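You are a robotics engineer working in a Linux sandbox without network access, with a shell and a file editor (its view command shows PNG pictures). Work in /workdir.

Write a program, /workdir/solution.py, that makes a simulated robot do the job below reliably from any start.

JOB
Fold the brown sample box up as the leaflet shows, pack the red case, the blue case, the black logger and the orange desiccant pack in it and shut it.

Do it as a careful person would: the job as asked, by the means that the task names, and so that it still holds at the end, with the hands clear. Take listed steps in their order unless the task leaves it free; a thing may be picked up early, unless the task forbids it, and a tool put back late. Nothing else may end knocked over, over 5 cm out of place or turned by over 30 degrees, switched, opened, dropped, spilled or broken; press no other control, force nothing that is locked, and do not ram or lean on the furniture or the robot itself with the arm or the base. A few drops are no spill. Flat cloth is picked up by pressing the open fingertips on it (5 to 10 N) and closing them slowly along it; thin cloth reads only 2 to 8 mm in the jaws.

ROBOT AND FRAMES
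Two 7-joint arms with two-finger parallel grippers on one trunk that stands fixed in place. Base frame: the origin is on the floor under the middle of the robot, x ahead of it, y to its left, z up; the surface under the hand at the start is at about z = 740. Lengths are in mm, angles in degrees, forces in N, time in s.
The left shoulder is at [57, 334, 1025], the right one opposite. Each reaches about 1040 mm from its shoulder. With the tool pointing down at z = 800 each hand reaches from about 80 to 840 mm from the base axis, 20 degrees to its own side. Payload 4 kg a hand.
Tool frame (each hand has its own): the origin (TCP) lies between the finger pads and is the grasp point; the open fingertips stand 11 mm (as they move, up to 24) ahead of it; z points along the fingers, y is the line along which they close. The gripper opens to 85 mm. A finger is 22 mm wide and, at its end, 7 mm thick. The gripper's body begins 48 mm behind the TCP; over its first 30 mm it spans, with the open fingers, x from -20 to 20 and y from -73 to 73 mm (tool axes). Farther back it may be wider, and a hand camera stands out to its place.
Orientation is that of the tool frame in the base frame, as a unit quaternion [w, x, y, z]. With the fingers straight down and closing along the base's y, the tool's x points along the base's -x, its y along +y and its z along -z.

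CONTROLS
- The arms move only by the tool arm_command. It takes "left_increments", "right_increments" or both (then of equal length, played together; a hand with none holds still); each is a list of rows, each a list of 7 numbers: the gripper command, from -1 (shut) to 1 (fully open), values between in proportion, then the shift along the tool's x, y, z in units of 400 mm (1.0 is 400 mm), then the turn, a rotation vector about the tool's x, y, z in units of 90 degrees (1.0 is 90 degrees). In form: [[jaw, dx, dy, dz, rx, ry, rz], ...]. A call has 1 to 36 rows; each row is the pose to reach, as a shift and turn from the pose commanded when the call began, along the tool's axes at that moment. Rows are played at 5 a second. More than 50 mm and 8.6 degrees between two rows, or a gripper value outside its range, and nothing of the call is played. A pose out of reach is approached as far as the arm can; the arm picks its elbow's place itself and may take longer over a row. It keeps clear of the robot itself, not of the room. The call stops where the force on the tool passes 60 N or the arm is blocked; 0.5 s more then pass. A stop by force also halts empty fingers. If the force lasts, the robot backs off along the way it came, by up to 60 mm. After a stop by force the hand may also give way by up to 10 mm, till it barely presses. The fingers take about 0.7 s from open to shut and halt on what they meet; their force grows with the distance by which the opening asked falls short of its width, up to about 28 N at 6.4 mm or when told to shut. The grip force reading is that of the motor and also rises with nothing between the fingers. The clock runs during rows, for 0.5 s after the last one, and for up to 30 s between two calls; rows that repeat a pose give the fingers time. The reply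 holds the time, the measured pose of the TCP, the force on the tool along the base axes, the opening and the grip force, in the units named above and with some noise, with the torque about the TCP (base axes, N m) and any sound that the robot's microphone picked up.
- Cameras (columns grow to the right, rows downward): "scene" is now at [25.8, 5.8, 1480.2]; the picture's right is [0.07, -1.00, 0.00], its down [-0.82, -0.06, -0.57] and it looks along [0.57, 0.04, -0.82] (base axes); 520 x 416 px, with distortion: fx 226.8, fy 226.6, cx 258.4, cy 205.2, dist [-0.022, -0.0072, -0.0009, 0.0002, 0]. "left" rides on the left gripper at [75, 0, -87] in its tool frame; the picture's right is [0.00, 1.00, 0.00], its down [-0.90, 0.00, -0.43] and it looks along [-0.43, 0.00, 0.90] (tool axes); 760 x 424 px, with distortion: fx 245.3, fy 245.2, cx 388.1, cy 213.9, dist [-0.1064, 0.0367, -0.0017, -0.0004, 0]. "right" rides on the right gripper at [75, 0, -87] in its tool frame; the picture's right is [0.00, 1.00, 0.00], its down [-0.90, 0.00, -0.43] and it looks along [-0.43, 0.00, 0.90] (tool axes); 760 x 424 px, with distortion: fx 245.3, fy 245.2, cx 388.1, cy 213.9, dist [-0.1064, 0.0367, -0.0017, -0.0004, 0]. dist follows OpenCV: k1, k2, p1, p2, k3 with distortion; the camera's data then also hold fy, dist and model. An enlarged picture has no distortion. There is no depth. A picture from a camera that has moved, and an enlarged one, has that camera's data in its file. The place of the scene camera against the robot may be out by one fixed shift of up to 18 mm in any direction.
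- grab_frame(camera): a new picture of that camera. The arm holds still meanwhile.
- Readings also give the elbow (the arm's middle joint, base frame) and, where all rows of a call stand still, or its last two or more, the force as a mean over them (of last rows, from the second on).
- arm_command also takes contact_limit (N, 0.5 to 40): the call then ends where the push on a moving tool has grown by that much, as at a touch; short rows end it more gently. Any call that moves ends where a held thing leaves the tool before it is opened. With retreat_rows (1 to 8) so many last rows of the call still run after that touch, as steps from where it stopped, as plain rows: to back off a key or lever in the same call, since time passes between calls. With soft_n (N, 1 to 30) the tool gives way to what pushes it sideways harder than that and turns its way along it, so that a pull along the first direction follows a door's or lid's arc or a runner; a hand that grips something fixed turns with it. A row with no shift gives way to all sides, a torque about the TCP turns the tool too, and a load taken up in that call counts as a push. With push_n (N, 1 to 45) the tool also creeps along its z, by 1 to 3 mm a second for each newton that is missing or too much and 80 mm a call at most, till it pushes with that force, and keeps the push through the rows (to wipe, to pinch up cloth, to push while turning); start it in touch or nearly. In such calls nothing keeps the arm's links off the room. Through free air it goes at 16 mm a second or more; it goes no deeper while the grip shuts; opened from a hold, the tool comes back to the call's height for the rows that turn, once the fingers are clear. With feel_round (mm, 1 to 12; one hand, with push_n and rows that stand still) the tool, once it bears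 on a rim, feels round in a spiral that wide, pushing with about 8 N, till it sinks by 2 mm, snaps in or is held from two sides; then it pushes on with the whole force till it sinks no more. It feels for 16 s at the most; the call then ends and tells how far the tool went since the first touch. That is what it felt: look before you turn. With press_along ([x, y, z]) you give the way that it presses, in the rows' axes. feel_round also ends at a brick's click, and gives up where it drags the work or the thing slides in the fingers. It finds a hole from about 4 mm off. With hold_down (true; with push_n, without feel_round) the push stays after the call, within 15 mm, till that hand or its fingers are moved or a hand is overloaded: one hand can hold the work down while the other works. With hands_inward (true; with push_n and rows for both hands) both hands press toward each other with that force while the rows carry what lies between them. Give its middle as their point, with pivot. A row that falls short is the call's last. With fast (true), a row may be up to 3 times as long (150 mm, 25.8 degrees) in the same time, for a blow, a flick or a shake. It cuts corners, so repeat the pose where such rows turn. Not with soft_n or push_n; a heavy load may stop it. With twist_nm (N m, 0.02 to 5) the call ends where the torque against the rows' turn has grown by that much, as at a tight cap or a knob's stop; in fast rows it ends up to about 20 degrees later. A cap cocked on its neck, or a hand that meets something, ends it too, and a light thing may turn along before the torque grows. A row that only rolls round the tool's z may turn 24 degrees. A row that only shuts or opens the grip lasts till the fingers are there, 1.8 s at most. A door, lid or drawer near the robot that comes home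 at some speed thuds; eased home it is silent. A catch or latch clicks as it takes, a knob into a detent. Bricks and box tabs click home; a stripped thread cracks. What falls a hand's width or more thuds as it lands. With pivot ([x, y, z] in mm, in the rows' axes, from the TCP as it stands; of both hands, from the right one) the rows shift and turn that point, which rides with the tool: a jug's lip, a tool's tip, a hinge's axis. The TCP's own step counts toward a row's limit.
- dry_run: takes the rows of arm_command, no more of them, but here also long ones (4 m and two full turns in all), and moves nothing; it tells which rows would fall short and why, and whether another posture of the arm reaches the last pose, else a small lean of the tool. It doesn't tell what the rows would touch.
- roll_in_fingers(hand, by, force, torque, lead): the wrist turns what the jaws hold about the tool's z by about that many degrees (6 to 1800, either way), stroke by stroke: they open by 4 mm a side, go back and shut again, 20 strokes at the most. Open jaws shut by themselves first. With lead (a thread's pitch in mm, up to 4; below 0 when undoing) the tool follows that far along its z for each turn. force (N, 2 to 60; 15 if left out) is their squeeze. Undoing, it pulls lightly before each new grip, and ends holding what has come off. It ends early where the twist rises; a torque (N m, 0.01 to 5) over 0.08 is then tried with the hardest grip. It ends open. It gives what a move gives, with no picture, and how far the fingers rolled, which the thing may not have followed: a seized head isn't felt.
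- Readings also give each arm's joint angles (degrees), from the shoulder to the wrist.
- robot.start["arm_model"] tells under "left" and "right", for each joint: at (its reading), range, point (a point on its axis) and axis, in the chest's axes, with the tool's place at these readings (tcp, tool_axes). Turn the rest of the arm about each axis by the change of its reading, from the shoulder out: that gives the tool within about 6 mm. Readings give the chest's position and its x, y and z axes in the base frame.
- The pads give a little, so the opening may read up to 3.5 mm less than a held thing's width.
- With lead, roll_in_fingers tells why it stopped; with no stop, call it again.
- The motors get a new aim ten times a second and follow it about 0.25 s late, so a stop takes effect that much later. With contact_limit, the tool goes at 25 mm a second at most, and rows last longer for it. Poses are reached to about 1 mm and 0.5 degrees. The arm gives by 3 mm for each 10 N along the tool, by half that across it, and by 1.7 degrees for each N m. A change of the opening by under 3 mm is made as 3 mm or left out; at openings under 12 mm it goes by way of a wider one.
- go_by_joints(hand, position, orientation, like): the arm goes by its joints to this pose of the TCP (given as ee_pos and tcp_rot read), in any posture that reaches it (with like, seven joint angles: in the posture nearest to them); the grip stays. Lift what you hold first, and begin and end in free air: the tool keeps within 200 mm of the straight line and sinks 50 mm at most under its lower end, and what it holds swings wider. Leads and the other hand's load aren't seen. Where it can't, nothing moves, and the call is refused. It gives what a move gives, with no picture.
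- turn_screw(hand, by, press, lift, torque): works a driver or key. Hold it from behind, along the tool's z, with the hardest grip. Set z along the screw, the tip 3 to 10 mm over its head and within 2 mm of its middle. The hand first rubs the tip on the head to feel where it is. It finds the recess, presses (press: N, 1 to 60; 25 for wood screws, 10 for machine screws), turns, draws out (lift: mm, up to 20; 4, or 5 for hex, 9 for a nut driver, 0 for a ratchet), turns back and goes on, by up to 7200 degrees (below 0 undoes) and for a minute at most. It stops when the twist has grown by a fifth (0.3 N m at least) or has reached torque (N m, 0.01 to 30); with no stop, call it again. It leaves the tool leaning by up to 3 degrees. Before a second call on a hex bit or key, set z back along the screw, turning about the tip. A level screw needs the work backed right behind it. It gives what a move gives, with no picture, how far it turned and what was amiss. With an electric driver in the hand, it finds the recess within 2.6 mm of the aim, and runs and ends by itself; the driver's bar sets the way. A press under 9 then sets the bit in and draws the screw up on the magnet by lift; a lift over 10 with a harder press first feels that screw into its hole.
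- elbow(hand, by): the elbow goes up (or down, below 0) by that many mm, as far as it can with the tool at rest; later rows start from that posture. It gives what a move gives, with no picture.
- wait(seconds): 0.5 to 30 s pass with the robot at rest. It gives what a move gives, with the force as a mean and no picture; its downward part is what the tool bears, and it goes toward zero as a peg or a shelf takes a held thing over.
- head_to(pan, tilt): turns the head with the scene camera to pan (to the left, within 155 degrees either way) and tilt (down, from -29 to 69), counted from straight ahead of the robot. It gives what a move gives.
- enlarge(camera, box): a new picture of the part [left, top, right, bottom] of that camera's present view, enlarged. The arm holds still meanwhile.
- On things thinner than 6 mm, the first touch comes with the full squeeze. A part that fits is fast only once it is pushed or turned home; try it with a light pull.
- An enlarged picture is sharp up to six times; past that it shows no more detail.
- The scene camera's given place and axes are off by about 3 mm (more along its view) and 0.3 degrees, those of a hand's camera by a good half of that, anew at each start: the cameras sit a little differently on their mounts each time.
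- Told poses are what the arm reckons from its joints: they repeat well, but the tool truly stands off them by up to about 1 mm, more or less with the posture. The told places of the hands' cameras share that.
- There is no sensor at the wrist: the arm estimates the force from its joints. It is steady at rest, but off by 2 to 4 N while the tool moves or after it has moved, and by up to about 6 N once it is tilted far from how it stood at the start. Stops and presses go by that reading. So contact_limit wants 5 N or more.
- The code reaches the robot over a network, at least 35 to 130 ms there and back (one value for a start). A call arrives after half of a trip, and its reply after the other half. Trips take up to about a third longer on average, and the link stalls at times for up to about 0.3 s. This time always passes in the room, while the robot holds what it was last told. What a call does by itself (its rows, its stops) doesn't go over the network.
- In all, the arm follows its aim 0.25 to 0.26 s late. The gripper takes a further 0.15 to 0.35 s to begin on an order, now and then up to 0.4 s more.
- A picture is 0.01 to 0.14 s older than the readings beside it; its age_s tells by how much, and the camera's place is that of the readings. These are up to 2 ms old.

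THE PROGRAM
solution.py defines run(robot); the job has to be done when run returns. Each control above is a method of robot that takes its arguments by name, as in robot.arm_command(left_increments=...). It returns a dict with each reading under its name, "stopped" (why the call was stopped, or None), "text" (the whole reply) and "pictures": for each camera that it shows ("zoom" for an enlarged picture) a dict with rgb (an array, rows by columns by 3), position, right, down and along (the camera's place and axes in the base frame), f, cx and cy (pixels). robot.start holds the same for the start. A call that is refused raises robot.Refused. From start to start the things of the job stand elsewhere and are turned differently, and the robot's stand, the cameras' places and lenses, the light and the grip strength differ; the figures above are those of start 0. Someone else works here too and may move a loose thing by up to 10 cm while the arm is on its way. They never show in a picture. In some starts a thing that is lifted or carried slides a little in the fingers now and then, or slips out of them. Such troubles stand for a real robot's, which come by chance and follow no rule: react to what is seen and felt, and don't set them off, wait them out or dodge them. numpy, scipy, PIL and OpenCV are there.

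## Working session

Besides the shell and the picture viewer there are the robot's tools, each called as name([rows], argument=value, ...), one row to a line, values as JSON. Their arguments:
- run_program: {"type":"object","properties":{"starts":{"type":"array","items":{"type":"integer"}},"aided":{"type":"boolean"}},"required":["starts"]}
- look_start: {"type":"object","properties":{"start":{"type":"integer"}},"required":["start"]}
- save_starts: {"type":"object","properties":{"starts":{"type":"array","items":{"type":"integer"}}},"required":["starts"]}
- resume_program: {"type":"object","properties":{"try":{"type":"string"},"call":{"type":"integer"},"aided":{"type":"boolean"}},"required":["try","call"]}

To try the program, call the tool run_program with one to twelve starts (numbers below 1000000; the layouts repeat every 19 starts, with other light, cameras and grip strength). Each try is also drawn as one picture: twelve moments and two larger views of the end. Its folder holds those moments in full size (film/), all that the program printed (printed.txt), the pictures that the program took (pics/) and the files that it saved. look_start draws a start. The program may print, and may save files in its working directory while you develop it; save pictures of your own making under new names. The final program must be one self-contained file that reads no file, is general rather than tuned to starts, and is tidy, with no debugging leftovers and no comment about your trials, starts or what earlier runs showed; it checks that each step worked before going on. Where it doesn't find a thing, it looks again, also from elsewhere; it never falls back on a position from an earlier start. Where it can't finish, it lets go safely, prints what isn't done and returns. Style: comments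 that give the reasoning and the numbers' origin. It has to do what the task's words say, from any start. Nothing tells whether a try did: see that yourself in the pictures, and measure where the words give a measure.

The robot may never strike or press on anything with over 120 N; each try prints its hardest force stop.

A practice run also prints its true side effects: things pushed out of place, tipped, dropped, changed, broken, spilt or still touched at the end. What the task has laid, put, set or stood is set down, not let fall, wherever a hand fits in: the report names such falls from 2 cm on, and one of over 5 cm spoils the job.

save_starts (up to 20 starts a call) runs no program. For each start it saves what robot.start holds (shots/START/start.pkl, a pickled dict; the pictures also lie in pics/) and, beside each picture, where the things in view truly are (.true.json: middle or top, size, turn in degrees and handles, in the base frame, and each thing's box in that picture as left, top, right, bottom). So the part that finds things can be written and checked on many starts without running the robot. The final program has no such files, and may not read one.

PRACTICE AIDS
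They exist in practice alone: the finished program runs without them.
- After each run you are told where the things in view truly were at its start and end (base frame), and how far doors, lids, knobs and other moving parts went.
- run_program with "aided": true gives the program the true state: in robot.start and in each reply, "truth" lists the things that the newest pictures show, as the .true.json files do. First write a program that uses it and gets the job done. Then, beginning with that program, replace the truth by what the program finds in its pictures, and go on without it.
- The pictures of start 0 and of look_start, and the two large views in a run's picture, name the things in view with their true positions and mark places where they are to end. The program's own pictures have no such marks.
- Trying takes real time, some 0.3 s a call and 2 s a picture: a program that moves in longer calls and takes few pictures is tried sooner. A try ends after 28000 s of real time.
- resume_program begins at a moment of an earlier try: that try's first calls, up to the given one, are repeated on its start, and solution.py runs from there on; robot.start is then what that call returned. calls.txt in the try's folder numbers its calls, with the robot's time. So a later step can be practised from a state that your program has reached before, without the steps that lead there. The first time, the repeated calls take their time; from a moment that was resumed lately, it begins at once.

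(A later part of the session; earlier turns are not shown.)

View /workdir/v/a.png

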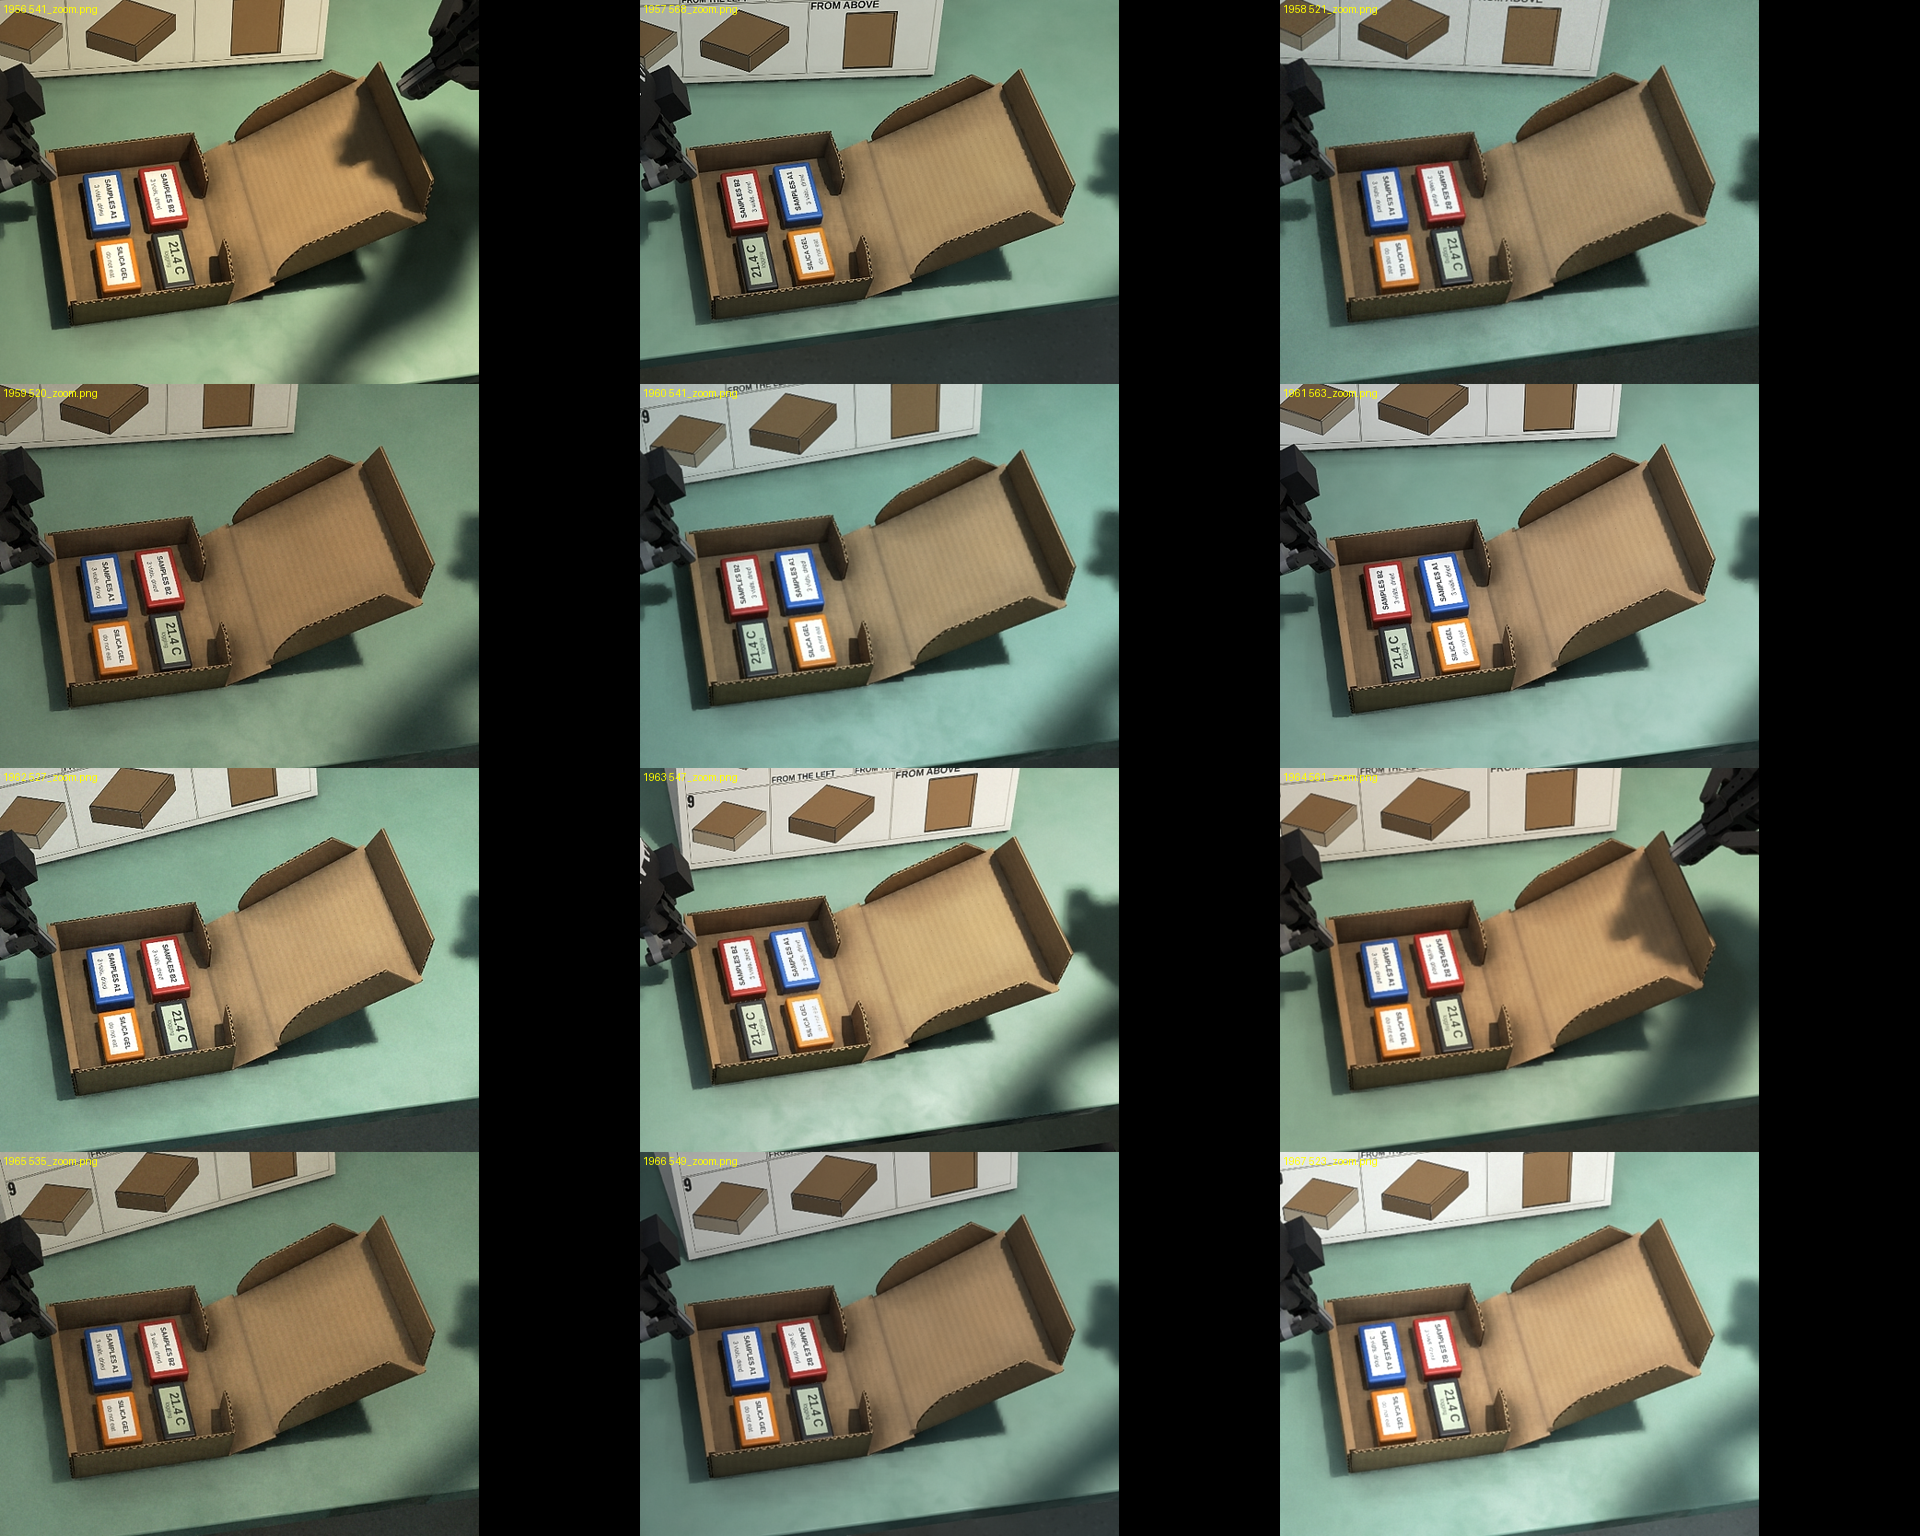

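View /workdir/v/b.png

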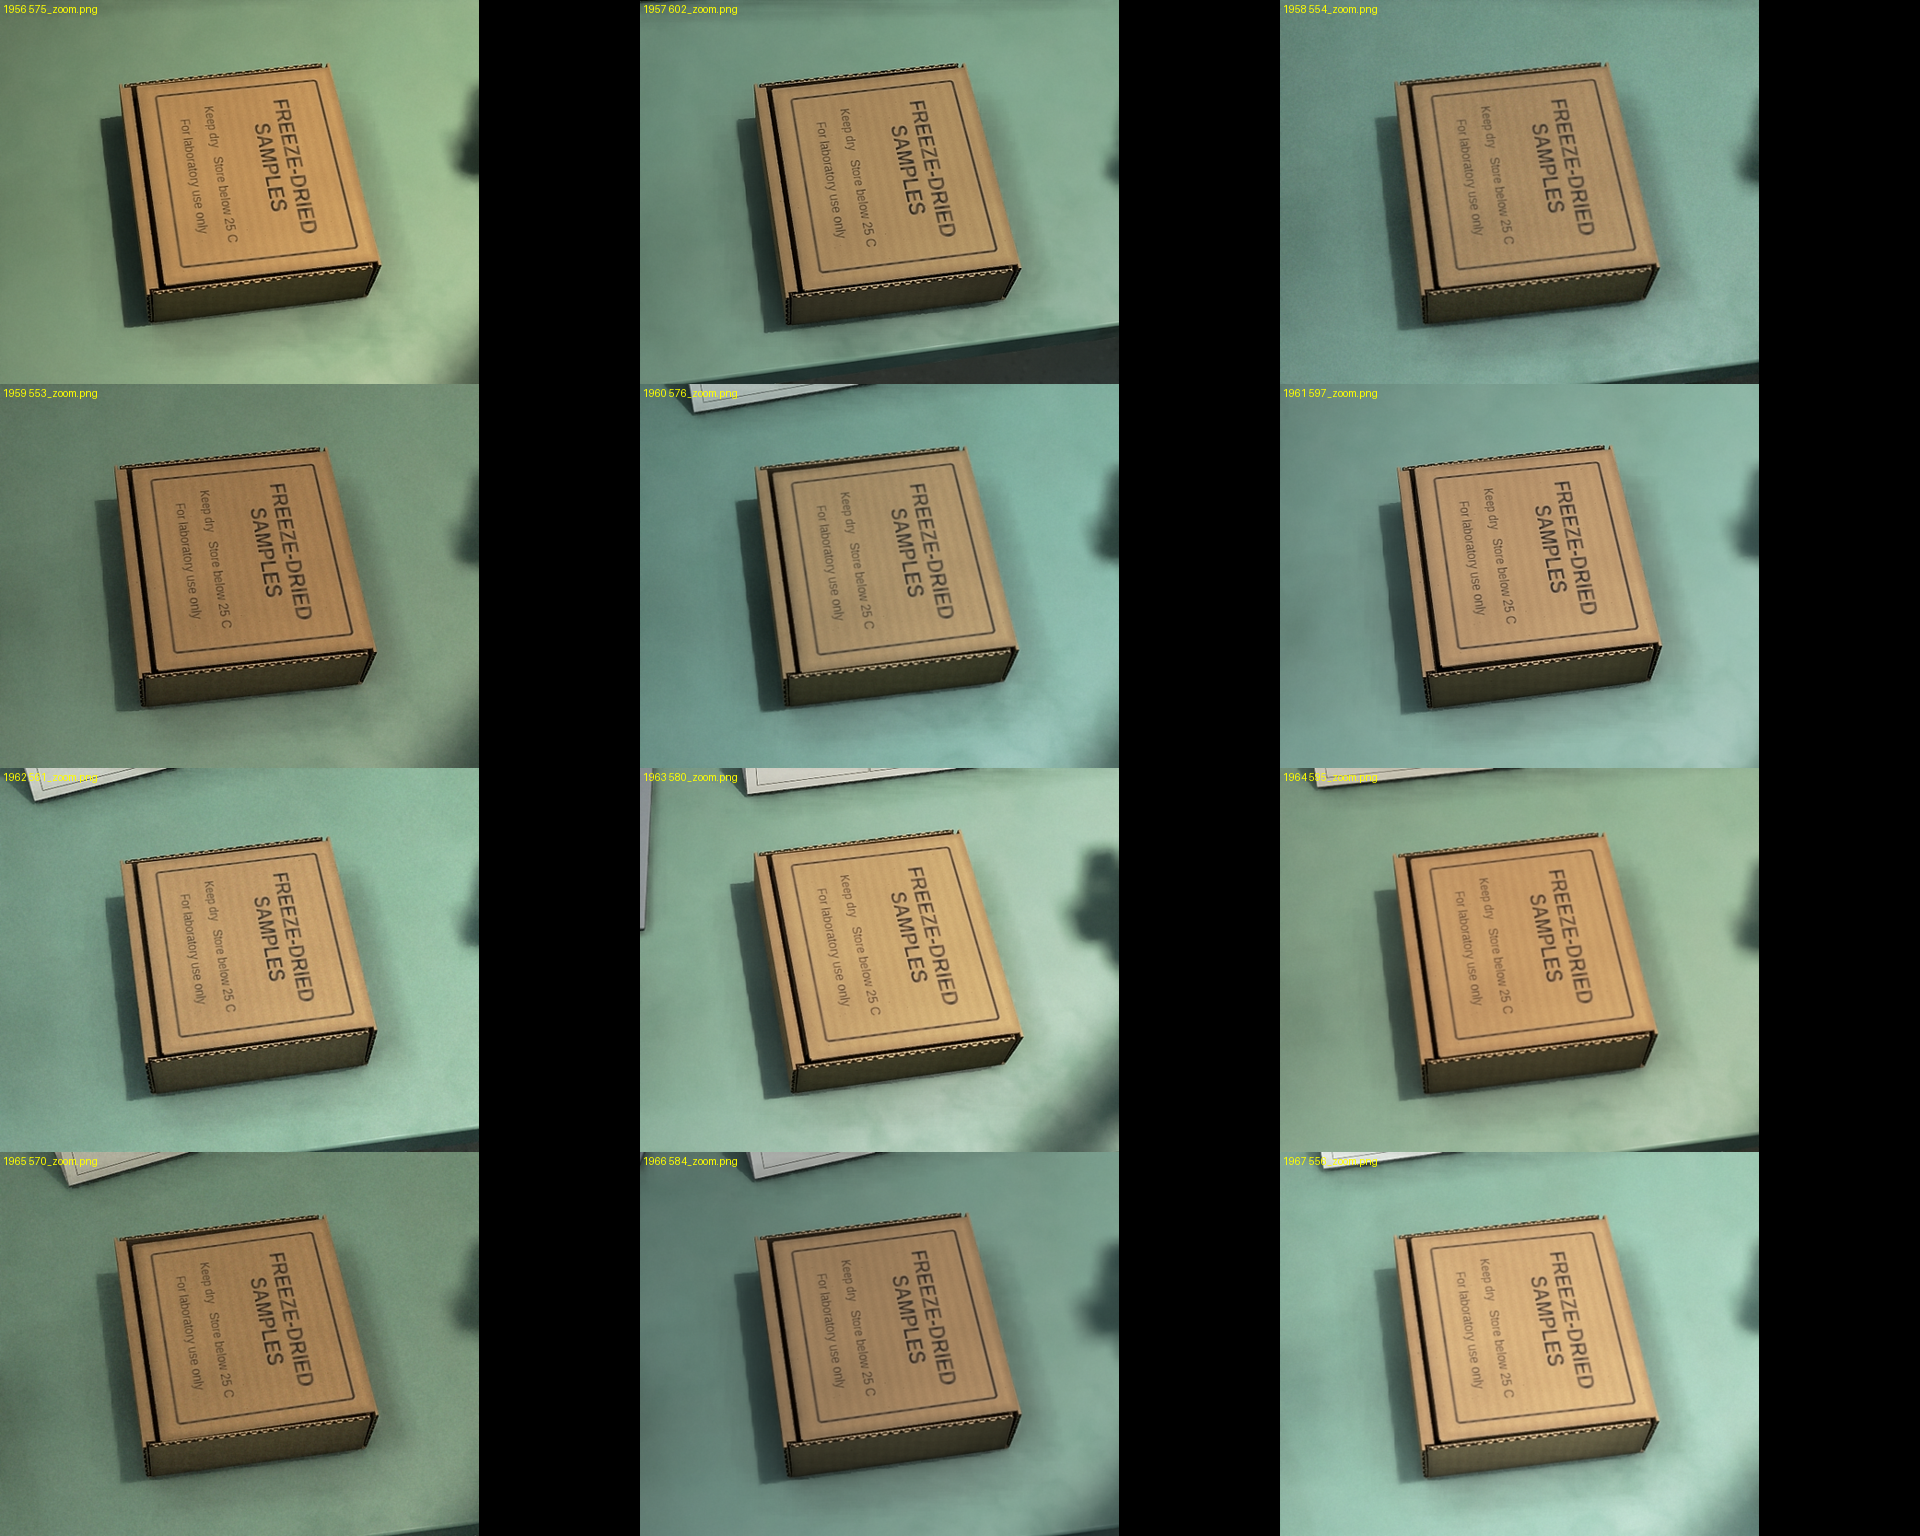

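run_program(starts=[1968,1969,1970,1971,1972,1973,1974], aided=false)

```text
start 1968: the program ran to its end; ended at 912 s after 512 calls; force stops 0; side effects: none; picture: runs/094_start1968/film.png
truly, at the start (base frame, mm): brown sample box middle [402.0, -173.0, 741.0], turned 157.0 degrees; red case middle [420.0, 85.0, 755.0], turned -64.0 degrees; brown sample box inside top [401.0, -174.0, 743.0], turned 157.0 degrees; blue case middle [486.0, 114.0, 755.0], turned -71.0 degrees; black logger middle [552.0, 142.0, 754.0], turned -65.0 degrees; orange desiccant pack middle [618.0, 171.0, 755.0], turned -69.0 degrees; manifold y valve middle [582.0, 379.0, 785.0], turned 90.0 degrees; goods board middle [519.0, 128.0, 743.0], turned -67.0 degrees; manifold y valve middle [682.0, 379.0, 785.0], turned 90.0 degrees; manifold y valve middle [582.0, 451.0, 785.0], turned 90.0 degrees; brown sample box front wall middle [444.0, -76.0, 741.0], turned to -0.0 degrees (shut 90.0, open 0.0); brown sample box wall top middle [455.0, -51.0, 741.0], turned to -0.0 degrees (shut 90.0, open 0.0); brown sample box left side middle [508.0, -219.0, 741.0], turned to 0.0 degrees (shut 90.0, open 0.0); brown sample box inner wall middle [465.0, -26.0, 741.0], turned to -0.0 degrees (shut 90.0, open 0.0); brown sample box left front ear middle [551.0, -120.0, 741.0], turned to -0.0 degrees (shut 90.0, open 0.0); brown sample box right side middle [296.0, -127.0, 741.0], turned to 0.0 degrees (shut 90.0, open 0.0)
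truly, at the end (base frame, mm): brown sample box middle [412.0, -149.0, 741.0], turned -180.0 degrees; brown sample box wall top middle [411.0, -70.0, 789.0], turned to 92.6 degrees (shut 90.0, open 0.0); goods board middle [519.0, 128.0, 743.0], turned -67.0 degrees; brown sample box back wall middle [412.0, -231.0, 766.0], turned to 87.4 degrees (shut 90.0, open 0.0); brown sample box front wall middle [411.0, -67.0, 766.0], turned to 89.4 degrees (shut 90.0, open 0.0); brown sample box right back ear middle [347.0, -227.0, 766.0], turned to 89.4 degrees (shut 90.0, open 0.0); brown sample box inner wall middle [411.0, -74.0, 766.0], turned to 86.6 degrees (shut 90.0, open 0.0); brown sample box lid flap middle [411.0, -79.0, 768.0], turned to 86.4 degrees (shut 90.0, open 0.0); brown sample box right front ear middle [349.0, -71.0, 766.0], turned to 89.6 degrees (shut 90.0, open 0.0); brown sample box lid middle [412.0, -156.0, 789.0], turned to 93.2 degrees (shut 90.0, open 0.0); brown sample box left lid wing middle [497.0, -153.0, 770.0], turned to 95.0 degrees (shut 90.0, open 0.0); brown sample box right lid wing middle [326.0, -153.0, 770.0], turned to 94.4 degrees (shut 90.0, open 0.0); brown sample box left side middle [503.0, -149.0, 766.0], turned to 89.5 degrees (shut 90.0, open 0.0); brown sample box right side middle [320.0, -149.0, 766.0], turned to 89.5 degrees (shut 90.0, open 0.0); manifold y valve middle [582.0, 379.0, 785.0], turned 90.0 degrees; leaflet middle [754.0, -249.0, 873.0], turned -92.0 degrees
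truly, parts that move: brown sample box front wall turns from 90 (shut) to 0 (open) degrees: -0 at the start, -0.2 to 90.6 on the way, 89.4 at the end; brown sample box wall top turns from 90 (shut) to 0 (open) degrees: -0 at the start, -3.2 to 95 on the way, 92.6 at the end; brown sample box left side turns from 90 (shut) to 0 (open) degrees: 0 at the start, 0 to 146.7 on the way, 89.5 at the end; brown sample box inner wall turns from 90 (shut) to 0 (open) degrees: -0 at the start, -0 to 126.1 on the way, 86.6 at the end; brown sample box left front ear turns from 90 (shut) to 0 (open) degrees: -0 at the start, -27.9 to 145 on the way, 89.6 at the end; brown sample box right side turns from 90 (shut) to 0 (open) degrees: 0 at the start, 0 to 151.5 on the way, 89.5 at the end; brown sample box right front ear turns from 90 (shut) to 0 (open) degrees: -0 at the start, -47.3 to 146.1 on the way, 89.6 at the end; brown sample box back wall turns from 90 (shut) to 0 (open) degrees: -0 at the start, -1.4 to 90.5 on the way, 87.4 at the end
The box is folded, packed and shut.

start 1969: the program ran to its end; ended at 978 s after 553 calls; force stops 0; side effects: none; picture: runs/094_start1969/film.png
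truly, at the start (base frame, mm): brown sample box middle [501.0, -159.0, 741.0], turned 163.0 degrees; red case middle [340.0, 157.0, 755.0], turned -63.0 degrees; brown sample box inside top [500.0, -160.0, 743.0], turned 163.0 degrees; blue case middle [406.0, 186.0, 755.0], turned -70.0 degrees; black logger middle [472.0, 215.0, 754.0], turned -64.0 degrees; orange desiccant pack middle [538.0, 243.0, 755.0], turned -68.0 degrees; brown sample box left side middle [611.0, -193.0, 741.0], turned to 0.0 degrees (shut 90.0, open 0.0); brown sample box front wall middle [532.0, -58.0, 741.0], turned to -0.0 degrees (shut 90.0, open 0.0); brown sample box back wall middle [469.0, -260.0, 741.0], turned to -0.0 degrees (shut 90.0, open 0.0); brown sample box right side middle [390.0, -124.0, 741.0], turned to 0.0 degrees (shut 90.0, open 0.0); brown sample box wall top middle [540.0, -31.0, 741.0], turned to -0.0 degrees (shut 90.0, open 0.0); brown sample box left back ear middle [580.0, -293.0, 741.0], turned to 0.0 degrees (shut 90.0, open 0.0); brown sample box left front ear middle [643.0, -90.0, 741.0], turned to -0.0 degrees (shut 90.0, open 0.0); brown sample box inner wall middle [548.0, -6.0, 741.0], turned to 0.0 degrees (shut 90.0, open 0.0); brown sample box right back ear middle [359.0, -225.0, 741.0], turned to 0.0 degrees (shut 90.0, open 0.0); brown sample box right front ear middle [422.0, -22.0, 741.0], turned to -0.0 degrees (shut 90.0, open 0.0)
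truly, at the end (base frame, mm): brown sample box middle [436.0, -120.0, 741.0], turned -180.0 degrees; goods board middle [439.0, 200.0, 743.0], turned -66.0 degrees; brown sample box wall top middle [436.0, -42.0, 789.0], turned to 92.4 degrees (shut 90.0, open 0.0); brown sample box back wall middle [436.0, -203.0, 766.0], turned to 87.4 degrees (shut 90.0, open 0.0); brown sample box front wall middle [436.0, -38.0, 766.0], turned to 89.4 degrees (shut 90.0, open 0.0); brown sample box inner wall middle [436.0, -46.0, 766.0], turned to 86.8 degrees (shut 90.0, open 0.0); brown sample box lid flap middle [436.0, -50.0, 768.0], turned to 86.5 degrees (shut 90.0, open 0.0); brown sample box right back ear middle [372.0, -199.0, 766.0], turned to 89.4 degrees (shut 90.0, open 0.0); brown sample box right front ear middle [374.0, -42.0, 766.0], turned to 89.6 degrees (shut 90.0, open 0.0); brown sample box lid middle [436.0, -127.0, 789.0], turned to 93.2 degrees (shut 90.0, open 0.0); brown sample box right lid wing middle [351.0, -124.0, 770.0], turned to 94.5 degrees (shut 90.0, open 0.0); brown sample box left lid wing middle [522.0, -124.0, 770.0], turned to 94.8 degrees (shut 90.0, open 0.0); brown sample box right side middle [344.0, -120.0, 766.0], turned to 89.6 degrees (shut 90.0, open 0.0); brown sample box left side middle [528.0, -120.0, 766.0], turned to 89.5 degrees (shut 90.0, open 0.0); manifold y valve middle [582.0, 429.0, 785.0], turned 90.0 degrees; manifold y valve middle [682.0, 429.0, 785.0], turned 90.0 degrees
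truly, parts that move: brown sample box left side turns from 90 (shut) to 0 (open) degrees: 0 at the start, 0 to 146.5 on the way, 89.5 at the end; brown sample box front wall turns from 90 (shut) to 0 (open) degrees: -0 at the start, -0.2 to 90.6 on the way, 89.4 at the end; brown sample box back wall turns from 90 (shut) to 0 (open) degrees: -0 at the start, -1.6 to 90.5 on the way, 87.4 at the end; brown sample box right side turns from 90 (shut) to 0 (open) degrees: 0 at the start, 0 to 155.4 on the way, 89.6 at the end; brown sample box wall top turns from 90 (shut) to 0 (open) degrees: -0 at the start, -3.2 to 95 on the way, 92.4 at the end; brown sample box left back ear turns from 90 (shut) to 0 (open) degrees: 0 at the start, -27.9 to 145.8 on the way, 89.4 at the end; brown sample box left front ear turns from 90 (shut) to 0 (open) degrees: -0 at the start, -27.9 to 145.8 on the way, 89.6 at the end; brown sample box inner wall turns from 90 (shut) to 0 (open) degrees: 0 at the start, 0 to 123.9 on the way, 86.8 at the end
packing the black logger: the black logger slipped out of the fingers
The box is folded, packed and shut.

start 1970: the program ran to its end; ended at 908 s after 487 calls; force stops 0; side effects: none; picture: runs/094_start1970/film.png
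truly, at the start (base frame, mm): brown sample box middle [459.0, -264.0, 741.0], turned 164.0 degrees; red case middle [383.0, 114.0, 755.0], turned -98.0 degrees; brown sample box inside top [459.0, -265.0, 743.0], turned 164.0 degrees; blue case middle [454.0, 100.0, 755.0], turned -105.0 degrees; black logger middle [524.0, 86.0, 754.0], turned -99.0 degrees; orange desiccant pack middle [595.0, 73.0, 755.0], turned -103.0 degrees; goods board middle [489.0, 93.0, 743.0], turned -101.0 degrees; brown sample box back wall middle [430.0, -366.0, 741.0], turned to -0.0 degrees (shut 90.0, open 0.0); brown sample box left side middle [571.0, -296.0, 741.0], turned to 0.0 degrees (shut 90.0, open 0.0); brown sample box right side middle [348.0, -232.0, 741.0], turned to 0.0 degrees (shut 90.0, open 0.0); brown sample box front wall middle [489.0, -162.0, 741.0], turned to -0.0 degrees (shut 90.0, open 0.0); brown sample box left back ear middle [541.0, -397.0, 741.0], turned to 0.0 degrees (shut 90.0, open 0.0); leaflet middle [725.0, -254.0, 873.0], turned -95.0 degrees; brown sample box right back ear middle [319.0, -333.0, 741.0], turned to 0.0 degrees (shut 90.0, open 0.0); brown sample box wall top middle [496.0, -136.0, 741.0], turned to -0.0 degrees (shut 90.0, open 0.0); brown sample box left front ear middle [600.0, -192.0, 741.0], turned to -0.0 degrees (shut 90.0, open 0.0)
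truly, at the end (base frame, mm): brown sample box middle [417.0, -147.0, 741.0], turned 178.0 degrees; goods board middle [489.0, 93.0, 743.0], turned -101.0 degrees; brown sample box wall top middle [419.0, -69.0, 789.0], turned to 92.5 degrees (shut 90.0, open 0.0); brown sample box back wall middle [414.0, -230.0, 766.0], turned to 87.4 degrees (shut 90.0, open 0.0); brown sample box front wall middle [419.0, -66.0, 766.0], turned to 89.4 degrees (shut 90.0, open 0.0); brown sample box inner wall middle [419.0, -73.0, 766.0], turned to 86.6 degrees (shut 90.0, open 0.0); brown sample box lid flap middle [419.0, -77.0, 768.0], turned to 86.4 degrees (shut 90.0, open 0.0); brown sample box right front ear middle [356.0, -67.0, 766.0], turned to 89.6 degrees (shut 90.0, open 0.0); brown sample box lid middle [416.0, -155.0, 789.0], turned to 93.3 degrees (shut 90.0, open 0.0); brown sample box left lid wing middle [502.0, -154.0, 770.0], turned to 94.7 degrees (shut 90.0, open 0.0); brown sample box right lid wing middle [330.0, -149.0, 770.0], turned to 92.6 degrees (shut 90.0, open 0.0); brown sample box left side middle [508.0, -150.0, 766.0], turned to 89.5 degrees (shut 90.0, open 0.0); brown sample box right side middle [325.0, -145.0, 766.0], turned to 89.5 degrees (shut 90.0, open 0.0); manifold y valve middle [582.0, 329.0, 785.0], turned 90.0 degrees; leaflet middle [725.0, -254.0, 873.0], turned -95.0 degrees; manifold y valve middle [582.0, 401.0, 785.0], turned 90.0 degrees
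truly, parts that move: brown sample box back wall turns from 90 (shut) to 0 (open) degrees: -0 at the start, -1.7 to 90.5 on the way, 87.4 at the end; brown sample box left side turns from 90 (shut) to 0 (open) degrees: 0 at the start, 0 to 146.5 on the way, 89.5 at the end; brown sample box right side turns from 90 (shut) to 0 (open) degrees: 0 at the start, 0 to 154.5 on the way, 89.5 at the end; brown sample box front wall turns from 90 (shut) to 0 (open) degrees: -0 at the start, -0.2 to 90.6 on the way, 89.4 at the end; brown sample box left back ear turns from 90 (shut) to 0 (open) degrees: 0 at the start, -27.9 to 144.3 on the way, 89.4 at the end; brown sample box right back ear turns from 90 (shut) to 0 (open) degrees: 0 at the start, -58 to 142.8 on the way, 89.4 at the end; brown sample box wall top turns from 90 (shut) to 0 (open) degrees: -0 at the start, -3.2 to 95 on the way, 92.5 at the end; brown sample box left front ear turns from 90 (shut) to 0 (open) degrees: -0 at the start, -27.9 to 147.6 on the way, 89.6 at the end
The box is folded, packed and shut.

start 1971: the program ran to its end; ended at 904 s after 494 calls; force stops 0; side effects: none; picture: runs/094_start1971/film.png
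truly, at the start (base frame, mm): brown sample box middle [461.0, -169.0, 741.0], turned 179.0 degrees; red case middle [357.0, 148.0, 755.0], turned -78.0 degrees; brown sample box inside top [461.0, -171.0, 743.0], turned 179.0 degrees; blue case middle [428.0, 159.0, 755.0], turned -85.0 degrees; black logger middle [499.0, 170.0, 754.0], turned -79.0 degrees; orange desiccant pack middle [571.0, 180.0, 755.0], turned -83.0 degrees; brown sample box left side middle [576.0, -171.0, 741.0], turned to 0.0 degrees (shut 90.0, open 0.0); leaflet middle [721.0, -207.0, 873.0], turned -87.0 degrees; brown sample box back wall middle [459.0, -275.0, 741.0], turned to -0.0 degrees (shut 90.0, open 0.0); brown sample box left back ear middle [575.0, -276.0, 741.0], turned to 0.0 degrees (shut 90.0, open 0.0); brown sample box front wall middle [462.0, -63.0, 741.0], turned to -0.0 degrees (shut 90.0, open 0.0); brown sample box left front ear middle [578.0, -63.0, 741.0], turned to -0.0 degrees (shut 90.0, open 0.0); brown sample box wall top middle [463.0, -36.0, 741.0], turned to -0.0 degrees (shut 90.0, open 0.0); brown sample box right side middle [345.0, -168.0, 741.0], turned to 0.0 degrees (shut 90.0, open 0.0); brown sample box inner wall middle [463.0, -9.0, 741.0], turned to 0.0 degrees (shut 90.0, open 0.0); brown sample box right back ear middle [344.0, -273.0, 741.0], turned to 0.0 degrees (shut 90.0, open 0.0)
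truly, at the end (base frame, mm): brown sample box middle [413.0, -148.0, 741.0], turned 179.0 degrees; goods board middle [464.0, 164.0, 743.0], turned -81.0 degrees; brown sample box wall top middle [414.0, -70.0, 789.0], turned to 92.4 degrees (shut 90.0, open 0.0); brown sample box back wall middle [412.0, -231.0, 766.0], turned to 87.4 degrees (shut 90.0, open 0.0); brown sample box front wall middle [414.0, -66.0, 766.0], turned to 89.4 degrees (shut 90.0, open 0.0); brown sample box right back ear middle [348.0, -226.0, 766.0], turned to 89.4 degrees (shut 90.0, open 0.0); brown sample box inner wall middle [414.0, -73.0, 766.0], turned to 86.7 degrees (shut 90.0, open 0.0); brown sample box lid flap middle [414.0, -78.0, 770.0], turned to 86.9 degrees (shut 90.0, open 0.0); brown sample box right front ear middle [352.0, -69.0, 766.0], turned to 89.6 degrees (shut 90.0, open 0.0); brown sample box lid middle [413.0, -155.0, 789.0], turned to 92.7 degrees (shut 90.0, open 0.0); brown sample box left lid wing middle [499.0, -153.0, 771.0], turned to 95.1 degrees (shut 90.0, open 0.0); brown sample box right lid wing middle [327.0, -151.0, 771.0], turned to 93.0 degrees (shut 90.0, open 0.0); brown sample box left side middle [505.0, -149.0, 766.0], turned to 89.5 degrees (shut 90.0, open 0.0); brown sample box right side middle [322.0, -147.0, 766.0], turned to 89.6 degrees (shut 90.0, open 0.0); leaflet middle [721.0, -207.0, 873.0], turned -87.0 degrees; manifold y valve middle [582.0, 429.0, 785.0], turned 90.0 degrees
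truly, parts that move: brown sample box left side turns from 90 (shut) to 0 (open) degrees: 0 at the start, 0 to 146.7 on the way, 89.5 at the end; brown sample box back wall turns from 90 (shut) to 0 (open) degrees: -0 at the start, -1.3 to 90.5 on the way, 87.4 at the end; brown sample box left back ear turns from 90 (shut) to 0 (open) degrees: 0 at the start, -27.9 to 144.1 on the way, 89.4 at the end; brown sample box front wall turns from 90 (shut) to 0 (open) degrees: -0 at the start, -0.2 to 90.7 on the way, 89.4 at the end; brown sample box left front ear turns from 90 (shut) to 0 (open) degrees: -0 at the start, -27.9 to 146.1 on the way, 89.6 at the end; brown sample box wall top turns from 90 (shut) to 0 (open) degrees: -0 at the start, -3.1 to 95 on the way, 92.4 at the end; brown sample box right side turns from 90 (shut) to 0 (open) degrees: 0 at the start, 0 to 152.1 on the way, 89.6 at the end; brown sample box inner wall turns from 90 (shut) to 0 (open) degrees: 0 at the start, 0 to 122.6 on the way, 86.7 at the end
The box is folded, packed and shut.

start 1972: the program ran to its end; ended at 930 s after 498 calls; force stops 0; side effects: none; picture: runs/094_start1972/film.png
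truly, at the start (base frame, mm): brown sample box middle [358.0, -205.0, 741.0], turned 172.0 degrees; red case middle [588.0, 73.0, 755.0], turned 97.0 degrees; brown sample box inside top [358.0, -206.0, 743.0], turned 172.0 degrees; blue case middle [516.0, 68.0, 755.0], turned 90.0 degrees; black logger middle [445.0, 63.0, 754.0], turned 96.0 degrees; orange desiccant pack middle [373.0, 59.0, 755.0], turned 92.0 degrees; leaflet middle [656.0, -283.0, 873.0], turned -104.0 degrees; brown sample box left side middle [473.0, -221.0, 741.0], turned to 0.0 degrees (shut 90.0, open 0.0); brown sample box left back ear middle [458.0, -325.0, 741.0], turned to 0.0 degrees (shut 90.0, open 0.0); brown sample box left front ear middle [487.0, -114.0, 741.0], turned to -0.0 degrees (shut 90.0, open 0.0); brown sample box back wall middle [343.0, -309.0, 741.0], turned to -0.0 degrees (shut 90.0, open 0.0); brown sample box front wall middle [373.0, -100.0, 741.0], turned to -0.0 degrees (shut 90.0, open 0.0); brown sample box left lid wing middle [434.0, -427.0, 741.0], turned to 0.0 degrees (shut 90.0, open 0.0); manifold y valve middle [532.0, 329.0, 785.0], turned 90.0 degrees; brown sample box wall top middle [376.0, -73.0, 741.0], turned to -0.0 degrees (shut 90.0, open 0.0); brown sample box inner wall middle [380.0, -46.0, 741.0], turned to -0.0 degrees (shut 90.0, open 0.0)
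truly, at the end (base frame, mm): brown sample box middle [334.0, -178.0, 741.0], turned 179.0 degrees; brown sample box wall top middle [335.0, -100.0, 789.0], turned to 92.5 degrees (shut 90.0, open 0.0); brown sample box back wall middle [334.0, -261.0, 766.0], turned to 87.4 degrees (shut 90.0, open 0.0); brown sample box front wall middle [335.0, -96.0, 766.0], turned to 89.4 degrees (shut 90.0, open 0.0); brown sample box lid flap middle [335.0, -108.0, 770.0], turned to 87.2 degrees (shut 90.0, open 0.0); brown sample box inner wall middle [335.0, -104.0, 766.0], turned to 86.6 degrees (shut 90.0, open 0.0); goods board middle [480.0, 66.0, 743.0], turned 94.0 degrees; brown sample box right back ear middle [269.0, -256.0, 766.0], turned to 89.4 degrees (shut 90.0, open 0.0); brown sample box right front ear middle [273.0, -99.0, 766.0], turned to 89.6 degrees (shut 90.0, open 0.0); brown sample box lid middle [334.0, -185.0, 790.0], turned to 92.4 degrees (shut 90.0, open 0.0); brown sample box left lid wing middle [420.0, -183.0, 771.0], turned to 95.3 degrees (shut 90.0, open 0.0); brown sample box right lid wing middle [249.0, -181.0, 771.0], turned to 95.5 degrees (shut 90.0, open 0.0); brown sample box left side middle [426.0, -179.0, 766.0], turned to 89.5 degrees (shut 90.0, open 0.0); brown sample box right side middle [243.0, -177.0, 766.0], turned to 89.5 degrees (shut 90.0, open 0.0); manifold y valve middle [532.0, 329.0, 785.0], turned 90.0 degrees; leaflet middle [656.0, -283.0, 873.0], turned -104.0 degrees
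truly, parts that move: brown sample box left side turns from 90 (shut) to 0 (open) degrees: 0 at the start, 0 to 149.3 on the way, 89.5 at the end; brown sample box left back ear turns from 90 (shut) to 0 (open) degrees: 0 at the start, -38.7 to 144.9 on the way, 89.4 at the end; brown sample box left front ear turns from 90 (shut) to 0 (open) degrees: -0 at the start, -38.7 to 144.9 on the way, 89.6 at the end; brown sample box back wall turns from 90 (shut) to 0 (open) degrees: -0 at the start, -1.5 to 90.5 on the way, 87.4 at the end; brown sample box front wall turns from 90 (shut) to 0 (open) degrees: -0 at the start, -0.2 to 90.6 on the way, 89.4 at the end; brown sample box left lid wing turns from 90 (shut) to 0 (open) degrees: 0 at the start, 0 to 161.1 on the way, 95.3 at the end; brown sample box wall top turns from 90 (shut) to 0 (open) degrees: -0 at the start, -3.1 to 95 on the way, 92.5 at the end; brown sample box inner wall turns from 90 (shut) to 0 (open) degrees: -0 at the start, -0 to 127.7 on the way, 86.6 at the end
The box is folded, packed and shut.

start 1973: the program ran to its end; ended at 926 s after 522 calls; force stops 0; side effects: none; picture: runs/094_start1973/film.png
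truly, at the start (base frame, mm): brown sample box middle [501.0, -171.0, 741.0], turned 179.0 degrees; red case middle [456.0, 88.0, 755.0], turned -88.0 degrees; brown sample box inside top [501.0, -173.0, 743.0], turned 179.0 degrees; blue case middle [528.0, 87.0, 755.0], turned -95.0 degrees; black logger middle [600.0, 86.0, 754.0], turned -89.0 degrees; orange desiccant pack middle [672.0, 85.0, 755.0], turned -93.0 degrees; goods board middle [564.0, 86.0, 743.0], turned -91.0 degrees; brown sample box back wall middle [499.0, -277.0, 741.0], turned to -0.0 degrees (shut 90.0, open 0.0); brown sample box right back ear middle [383.0, -274.0, 741.0], turned to 0.0 degrees (shut 90.0, open 0.0); brown sample box right side middle [385.0, -169.0, 741.0], turned to 0.0 degrees (shut 90.0, open 0.0); brown sample box left back ear middle [614.0, -279.0, 741.0], turned to 0.0 degrees (shut 90.0, open 0.0); brown sample box lid middle [497.0, -377.0, 741.0], turned to 0.0 degrees (shut 90.0, open 0.0); brown sample box inner wall middle [504.0, -11.0, 741.0], turned to 0.0 degrees (shut 90.0, open 0.0); brown sample box left side middle [617.0, -174.0, 741.0], turned to 0.0 degrees (shut 90.0, open 0.0); brown sample box right lid wing middle [391.0, -378.0, 741.0], turned to 0.0 degrees (shut 90.0, open 0.0); manifold y valve middle [632.0, 379.0, 785.0], turned 90.0 degrees
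truly, at the end (base frame, mm): brown sample box middle [464.0, -106.0, 741.0], turned -180.0 degrees; brown sample box wall top middle [464.0, -27.0, 789.0], turned to 92.1 degrees (shut 90.0, open 0.0); goods board middle [564.0, 86.0, 743.0], turned -91.0 degrees; brown sample box back wall middle [464.0, -188.0, 766.0], turned to 87.5 degrees (shut 90.0, open 0.0); brown sample box front wall middle [464.0, -24.0, 766.0], turned to 89.4 degrees (shut 90.0, open 0.0); brown sample box inner wall middle [464.0, -31.0, 766.0], turned to 87.5 degrees (shut 90.0, open 0.0); brown sample box lid flap middle [464.0, -35.0, 765.0], turned to 84.8 degrees (shut 90.0, open 0.0); brown sample box right front ear middle [402.0, -27.0, 766.0], turned to 89.6 degrees (shut 90.0, open 0.0); brown sample box lid middle [464.0, -113.0, 787.0], turned to 94.4 degrees (shut 90.0, open 0.0); brown sample box left lid wing middle [550.0, -110.0, 768.0], turned to 94.7 degrees (shut 90.0, open 0.0); brown sample box right lid wing middle [379.0, -110.0, 768.0], turned to 94.4 degrees (shut 90.0, open 0.0); brown sample box left side middle [556.0, -106.0, 766.0], turned to 89.6 degrees (shut 90.0, open 0.0); brown sample box right side middle [373.0, -106.0, 766.0], turned to 89.6 degrees (shut 90.0, open 0.0); manifold y valve middle [632.0, 379.0, 785.0], turned 90.0 degrees; leaflet middle [778.0, -212.0, 873.0], turned -91.0 degrees; manifold y valve middle [632.0, 451.0, 785.0], turned 90.0 degrees
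truly, parts that move: brown sample box back wall turns from 90 (shut) to 0 (open) degrees: -0 at the start, -1.4 to 90.5 on the way, 87.5 at the end; brown sample box right back ear turns from 90 (shut) to 0 (open) degrees: 0 at the start, -68 to 142.1 on the way, 89.4 at the end; brown sample box right side turns from 90 (shut) to 0 (open) degrees: 0 at the start, 0 to 157.6 on the way, 89.6 at the end; brown sample box left back ear turns from 90 (shut) to 0 (open) degrees: 0 at the start, -27.7 to 143.4 on the way, 89.4 at the end; brown sample box lid turns from 90 (shut) to 0 (open) degrees: 0 at the start, -0.5 to 94.4 on the way, 94.4 at the end; brown sample box inner wall turns from 90 (shut) to 0 (open) degrees: 0 at the start, 0 to 123.8 on the way, 87.5 at the end; brown sample box left side turns from 90 (shut) to 0 (open) degrees: 0 at the start, 0 to 146.1 on the way, 89.6 at the end; brown sample box right lid wing turns from 90 (shut) to 0 (open) degrees: 0 at the start, 0 to 159.5 on the way, 94.4 at the end
The box is folded, packed and shut.

start 1974: the program ran to its end; ended at 937 s after 501 calls; force stops 0; side effects: none; picture: runs/094_start1974/film.png
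truly, at the start (base frame, mm): brown sample box middle [381.0, -165.0, 741.0], turned -169.0 degrees; red case middle [271.0, 186.0, 755.0], turned -80.0 degrees; brown sample box inside top [381.0, -166.0, 743.0], turned -169.0 degrees; blue case middle [342.0, 195.0, 755.0], turned -87.0 degrees; black logger middle [414.0, 203.0, 754.0], turned -81.0 degrees; orange desiccant pack middle [485.0, 212.0, 755.0], turned -85.0 degrees; leaflet middle [669.0, -165.0, 873.0], turned -86.0 degrees; brown sample box left side middle [494.0, -143.0, 741.0], turned to 0.0 degrees (shut 90.0, open 0.0); brown sample box left front ear middle [474.0, -37.0, 741.0], turned to -0.0 degrees (shut 90.0, open 0.0); brown sample box left back ear middle [514.0, -246.0, 741.0], turned to 0.0 degrees (shut 90.0, open 0.0); brown sample box front wall middle [361.0, -61.0, 741.0], turned to -0.0 degrees (shut 90.0, open 0.0); brown sample box wall top middle [356.0, -34.0, 741.0], turned to -0.0 degrees (shut 90.0, open 0.0); brown sample box back wall middle [400.0, -268.0, 741.0], turned to -0.0 degrees (shut 90.0, open 0.0); brown sample box inner wall middle [351.0, -7.0, 741.0], turned to 0.0 degrees (shut 90.0, open 0.0); brown sample box left lid wing middle [523.0, -350.0, 741.0], turned to 0.0 degrees (shut 90.0, open 0.0); manifold y valve middle [532.0, 429.0, 785.0], turned 90.0 degrees
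truly, at the end (base frame, mm): brown sample box middle [401.0, -153.0, 741.0], turned 179.0 degrees; brown sample box wall top middle [403.0, -74.0, 789.0], turned to 92.4 degrees (shut 90.0, open 0.0); goods board middle [378.0, 199.0, 743.0], turned -83.0 degrees; brown sample box back wall middle [398.0, -235.0, 766.0], turned to 87.3 degrees (shut 90.0, open 0.0); brown sample box front wall middle [403.0, -71.0, 766.0], turned to 89.4 degrees (shut 90.0, open 0.0); brown sample box lid flap middle [402.0, -82.0, 773.0], turned to 87.9 degrees (shut 90.0, open 0.0); brown sample box inner wall middle [402.0, -78.0, 766.0], turned to 86.7 degrees (shut 90.0, open 0.0); brown sample box right front ear middle [340.0, -73.0, 766.0], turned to 89.6 degrees (shut 90.0, open 0.0); brown sample box lid middle [400.0, -160.0, 791.0], turned to 91.4 degrees (shut 90.0, open 0.0); brown sample box left lid wing middle [486.0, -159.0, 773.0], turned to 93.8 degrees (shut 90.0, open 0.0); brown sample box right lid wing middle [314.0, -154.0, 773.0], turned to 92.5 degrees (shut 90.0, open 0.0); brown sample box left side middle [492.0, -155.0, 766.0], turned to 89.5 degrees (shut 90.0, open 0.0); brown sample box right side middle [309.0, -150.0, 766.0], turned to 89.5 degrees (shut 90.0, open 0.0); leaflet middle [669.0, -165.0, 873.0], turned -86.0 degrees; manifold y valve middle [532.0, 429.0, 785.0], turned 90.0 degrees; manifold y valve middle [632.0, 429.0, 785.0], turned 90.0 degrees
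truly, parts that move: brown sample box left side turns from 90 (shut) to 0 (open) degrees: 0 at the start, 0 to 146.7 on the way, 89.5 at the end; brown sample box left front ear turns from 90 (shut) to 0 (open) degrees: -0 at the start, -27.9 to 147.1 on the way, 89.6 at the end; brown sample box left back ear turns from 90 (shut) to 0 (open) degrees: 0 at the start, -27.9 to 144.1 on the way, 89.4 at the end; brown sample box front wall turns from 90 (shut) to 0 (open) degrees: -0 at the start, -0.2 to 90.6 on the way, 89.4 at the end; brown sample box wall top turns from 90 (shut) to 0 (open) degrees: -0 at the start, -2.2 to 95 on the way, 92.4 at the end; brown sample box back wall turns from 90 (shut) to 0 (open) degrees: -0 at the start, -1.3 to 90.5 on the way, 87.3 at the end; brown sample box inner wall turns from 90 (shut) to 0 (open) degrees: 0 at the start, 0 to 125 on the way, 86.7 at the end; brown sample box left lid wing turns from 90 (shut) to 0 (open) degrees: 0 at the start, 0 to 159.1 on the way, 93.8 at the end
The box is folded, packed and shut.
```

```bash
cd /workdir; grep -n -i -E "trial|start [0-9]|run [0-9]|earlier|debug|todo:|imwrite|open\(" solution.py; for s in 1956 1964; do echo == $s; ls runs/093_start$s; grep -n -i "moved\|someone" runs/093_start$s/*.txt | head -3; done; sed -n 395,470p runs/093_start1956/calls.txt | cut -c1-110
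```

```text
1696:    if not todo:
== 1956
calls.txt
film
film.png
pics
printed.txt
solution.py
== 1964
calls.txt
film
film.png
pics
printed.txt
solution.py
395 716.5 s arm_command
396 718.1 s arm_command
397 719.2 s arm_command
398 719.3 s enlarge
399 720.3 s arm_command
400 723.4 s arm_command
401 724.2 s arm_command
402 725.2 s arm_command
403 729.0 s arm_command
404 730.4 s arm_command
405 731.4 s arm_command
406 732.3 s arm_command
407 733.9 s arm_command
408 737.5 s arm_command
409 737.5 s grab_frame
410 740.6 s arm_command
411 742.1 s arm_command
412 742.2 s grab_frame
413 744.1 s arm_command
414 744.9 s arm_command
415 747.0 s arm_command
416 748.5 s arm_command
417 750.3 s arm_command
418 752.0 s arm_command
419 752.8 s arm_command
420 754.8 s arm_command
421 757.3 s arm_command
422 758.0 s arm_command
423 758.1 s enlarge
424 758.2 s grab_frame
425 758.3 s grab_frame
426 761.0 s arm_command
427 762.5 s arm_command
428 762.6 s grab_frame
429 764.4 s arm_command
430 765.8 s arm_command
431 765.9 s grab_frame
432 768.4 s arm_command
433 769.2 s arm_command
434 771.9 s arm_command
435 773.5 s arm_command
436 774.6 s arm_command
437 774.7 s enlarge
438 776.1 s arm_command
439 779.0 s arm_command
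440 779.8 s arm_command
441 780.8 s arm_command
442 784.5 s arm_command
443 786.1 s arm_command
444 787.0 s arm_command
445 788.2 s arm_command
446 792.2 s arm_command
447 792.9 s arm_command
448 794.3 s arm_command
449 794.4 s grab_frame
450 798.3 s arm_command
451 799.1 s arm_command
452 799.1 s enlarge
453 800.8 s arm_command
454 804.4 s arm_command
455 805.1 s arm_command
456 805.9 s arm_command
457 806.0 s grab_frame
458 810.2 s arm_command
459 811.0 s arm_command
460 813.4 s arm_command
461 813.4 s grab_frame
462 815.2 s arm_command
463 816.0 s arm_command
464 816.8 s arm_command
465 819.0 s arm_command
466 820.7 s arm_command
467 821.9 s arm_command
468 822.0 s enlarge
469 824.6 s arm_command
470 827.6 s arm_command
```

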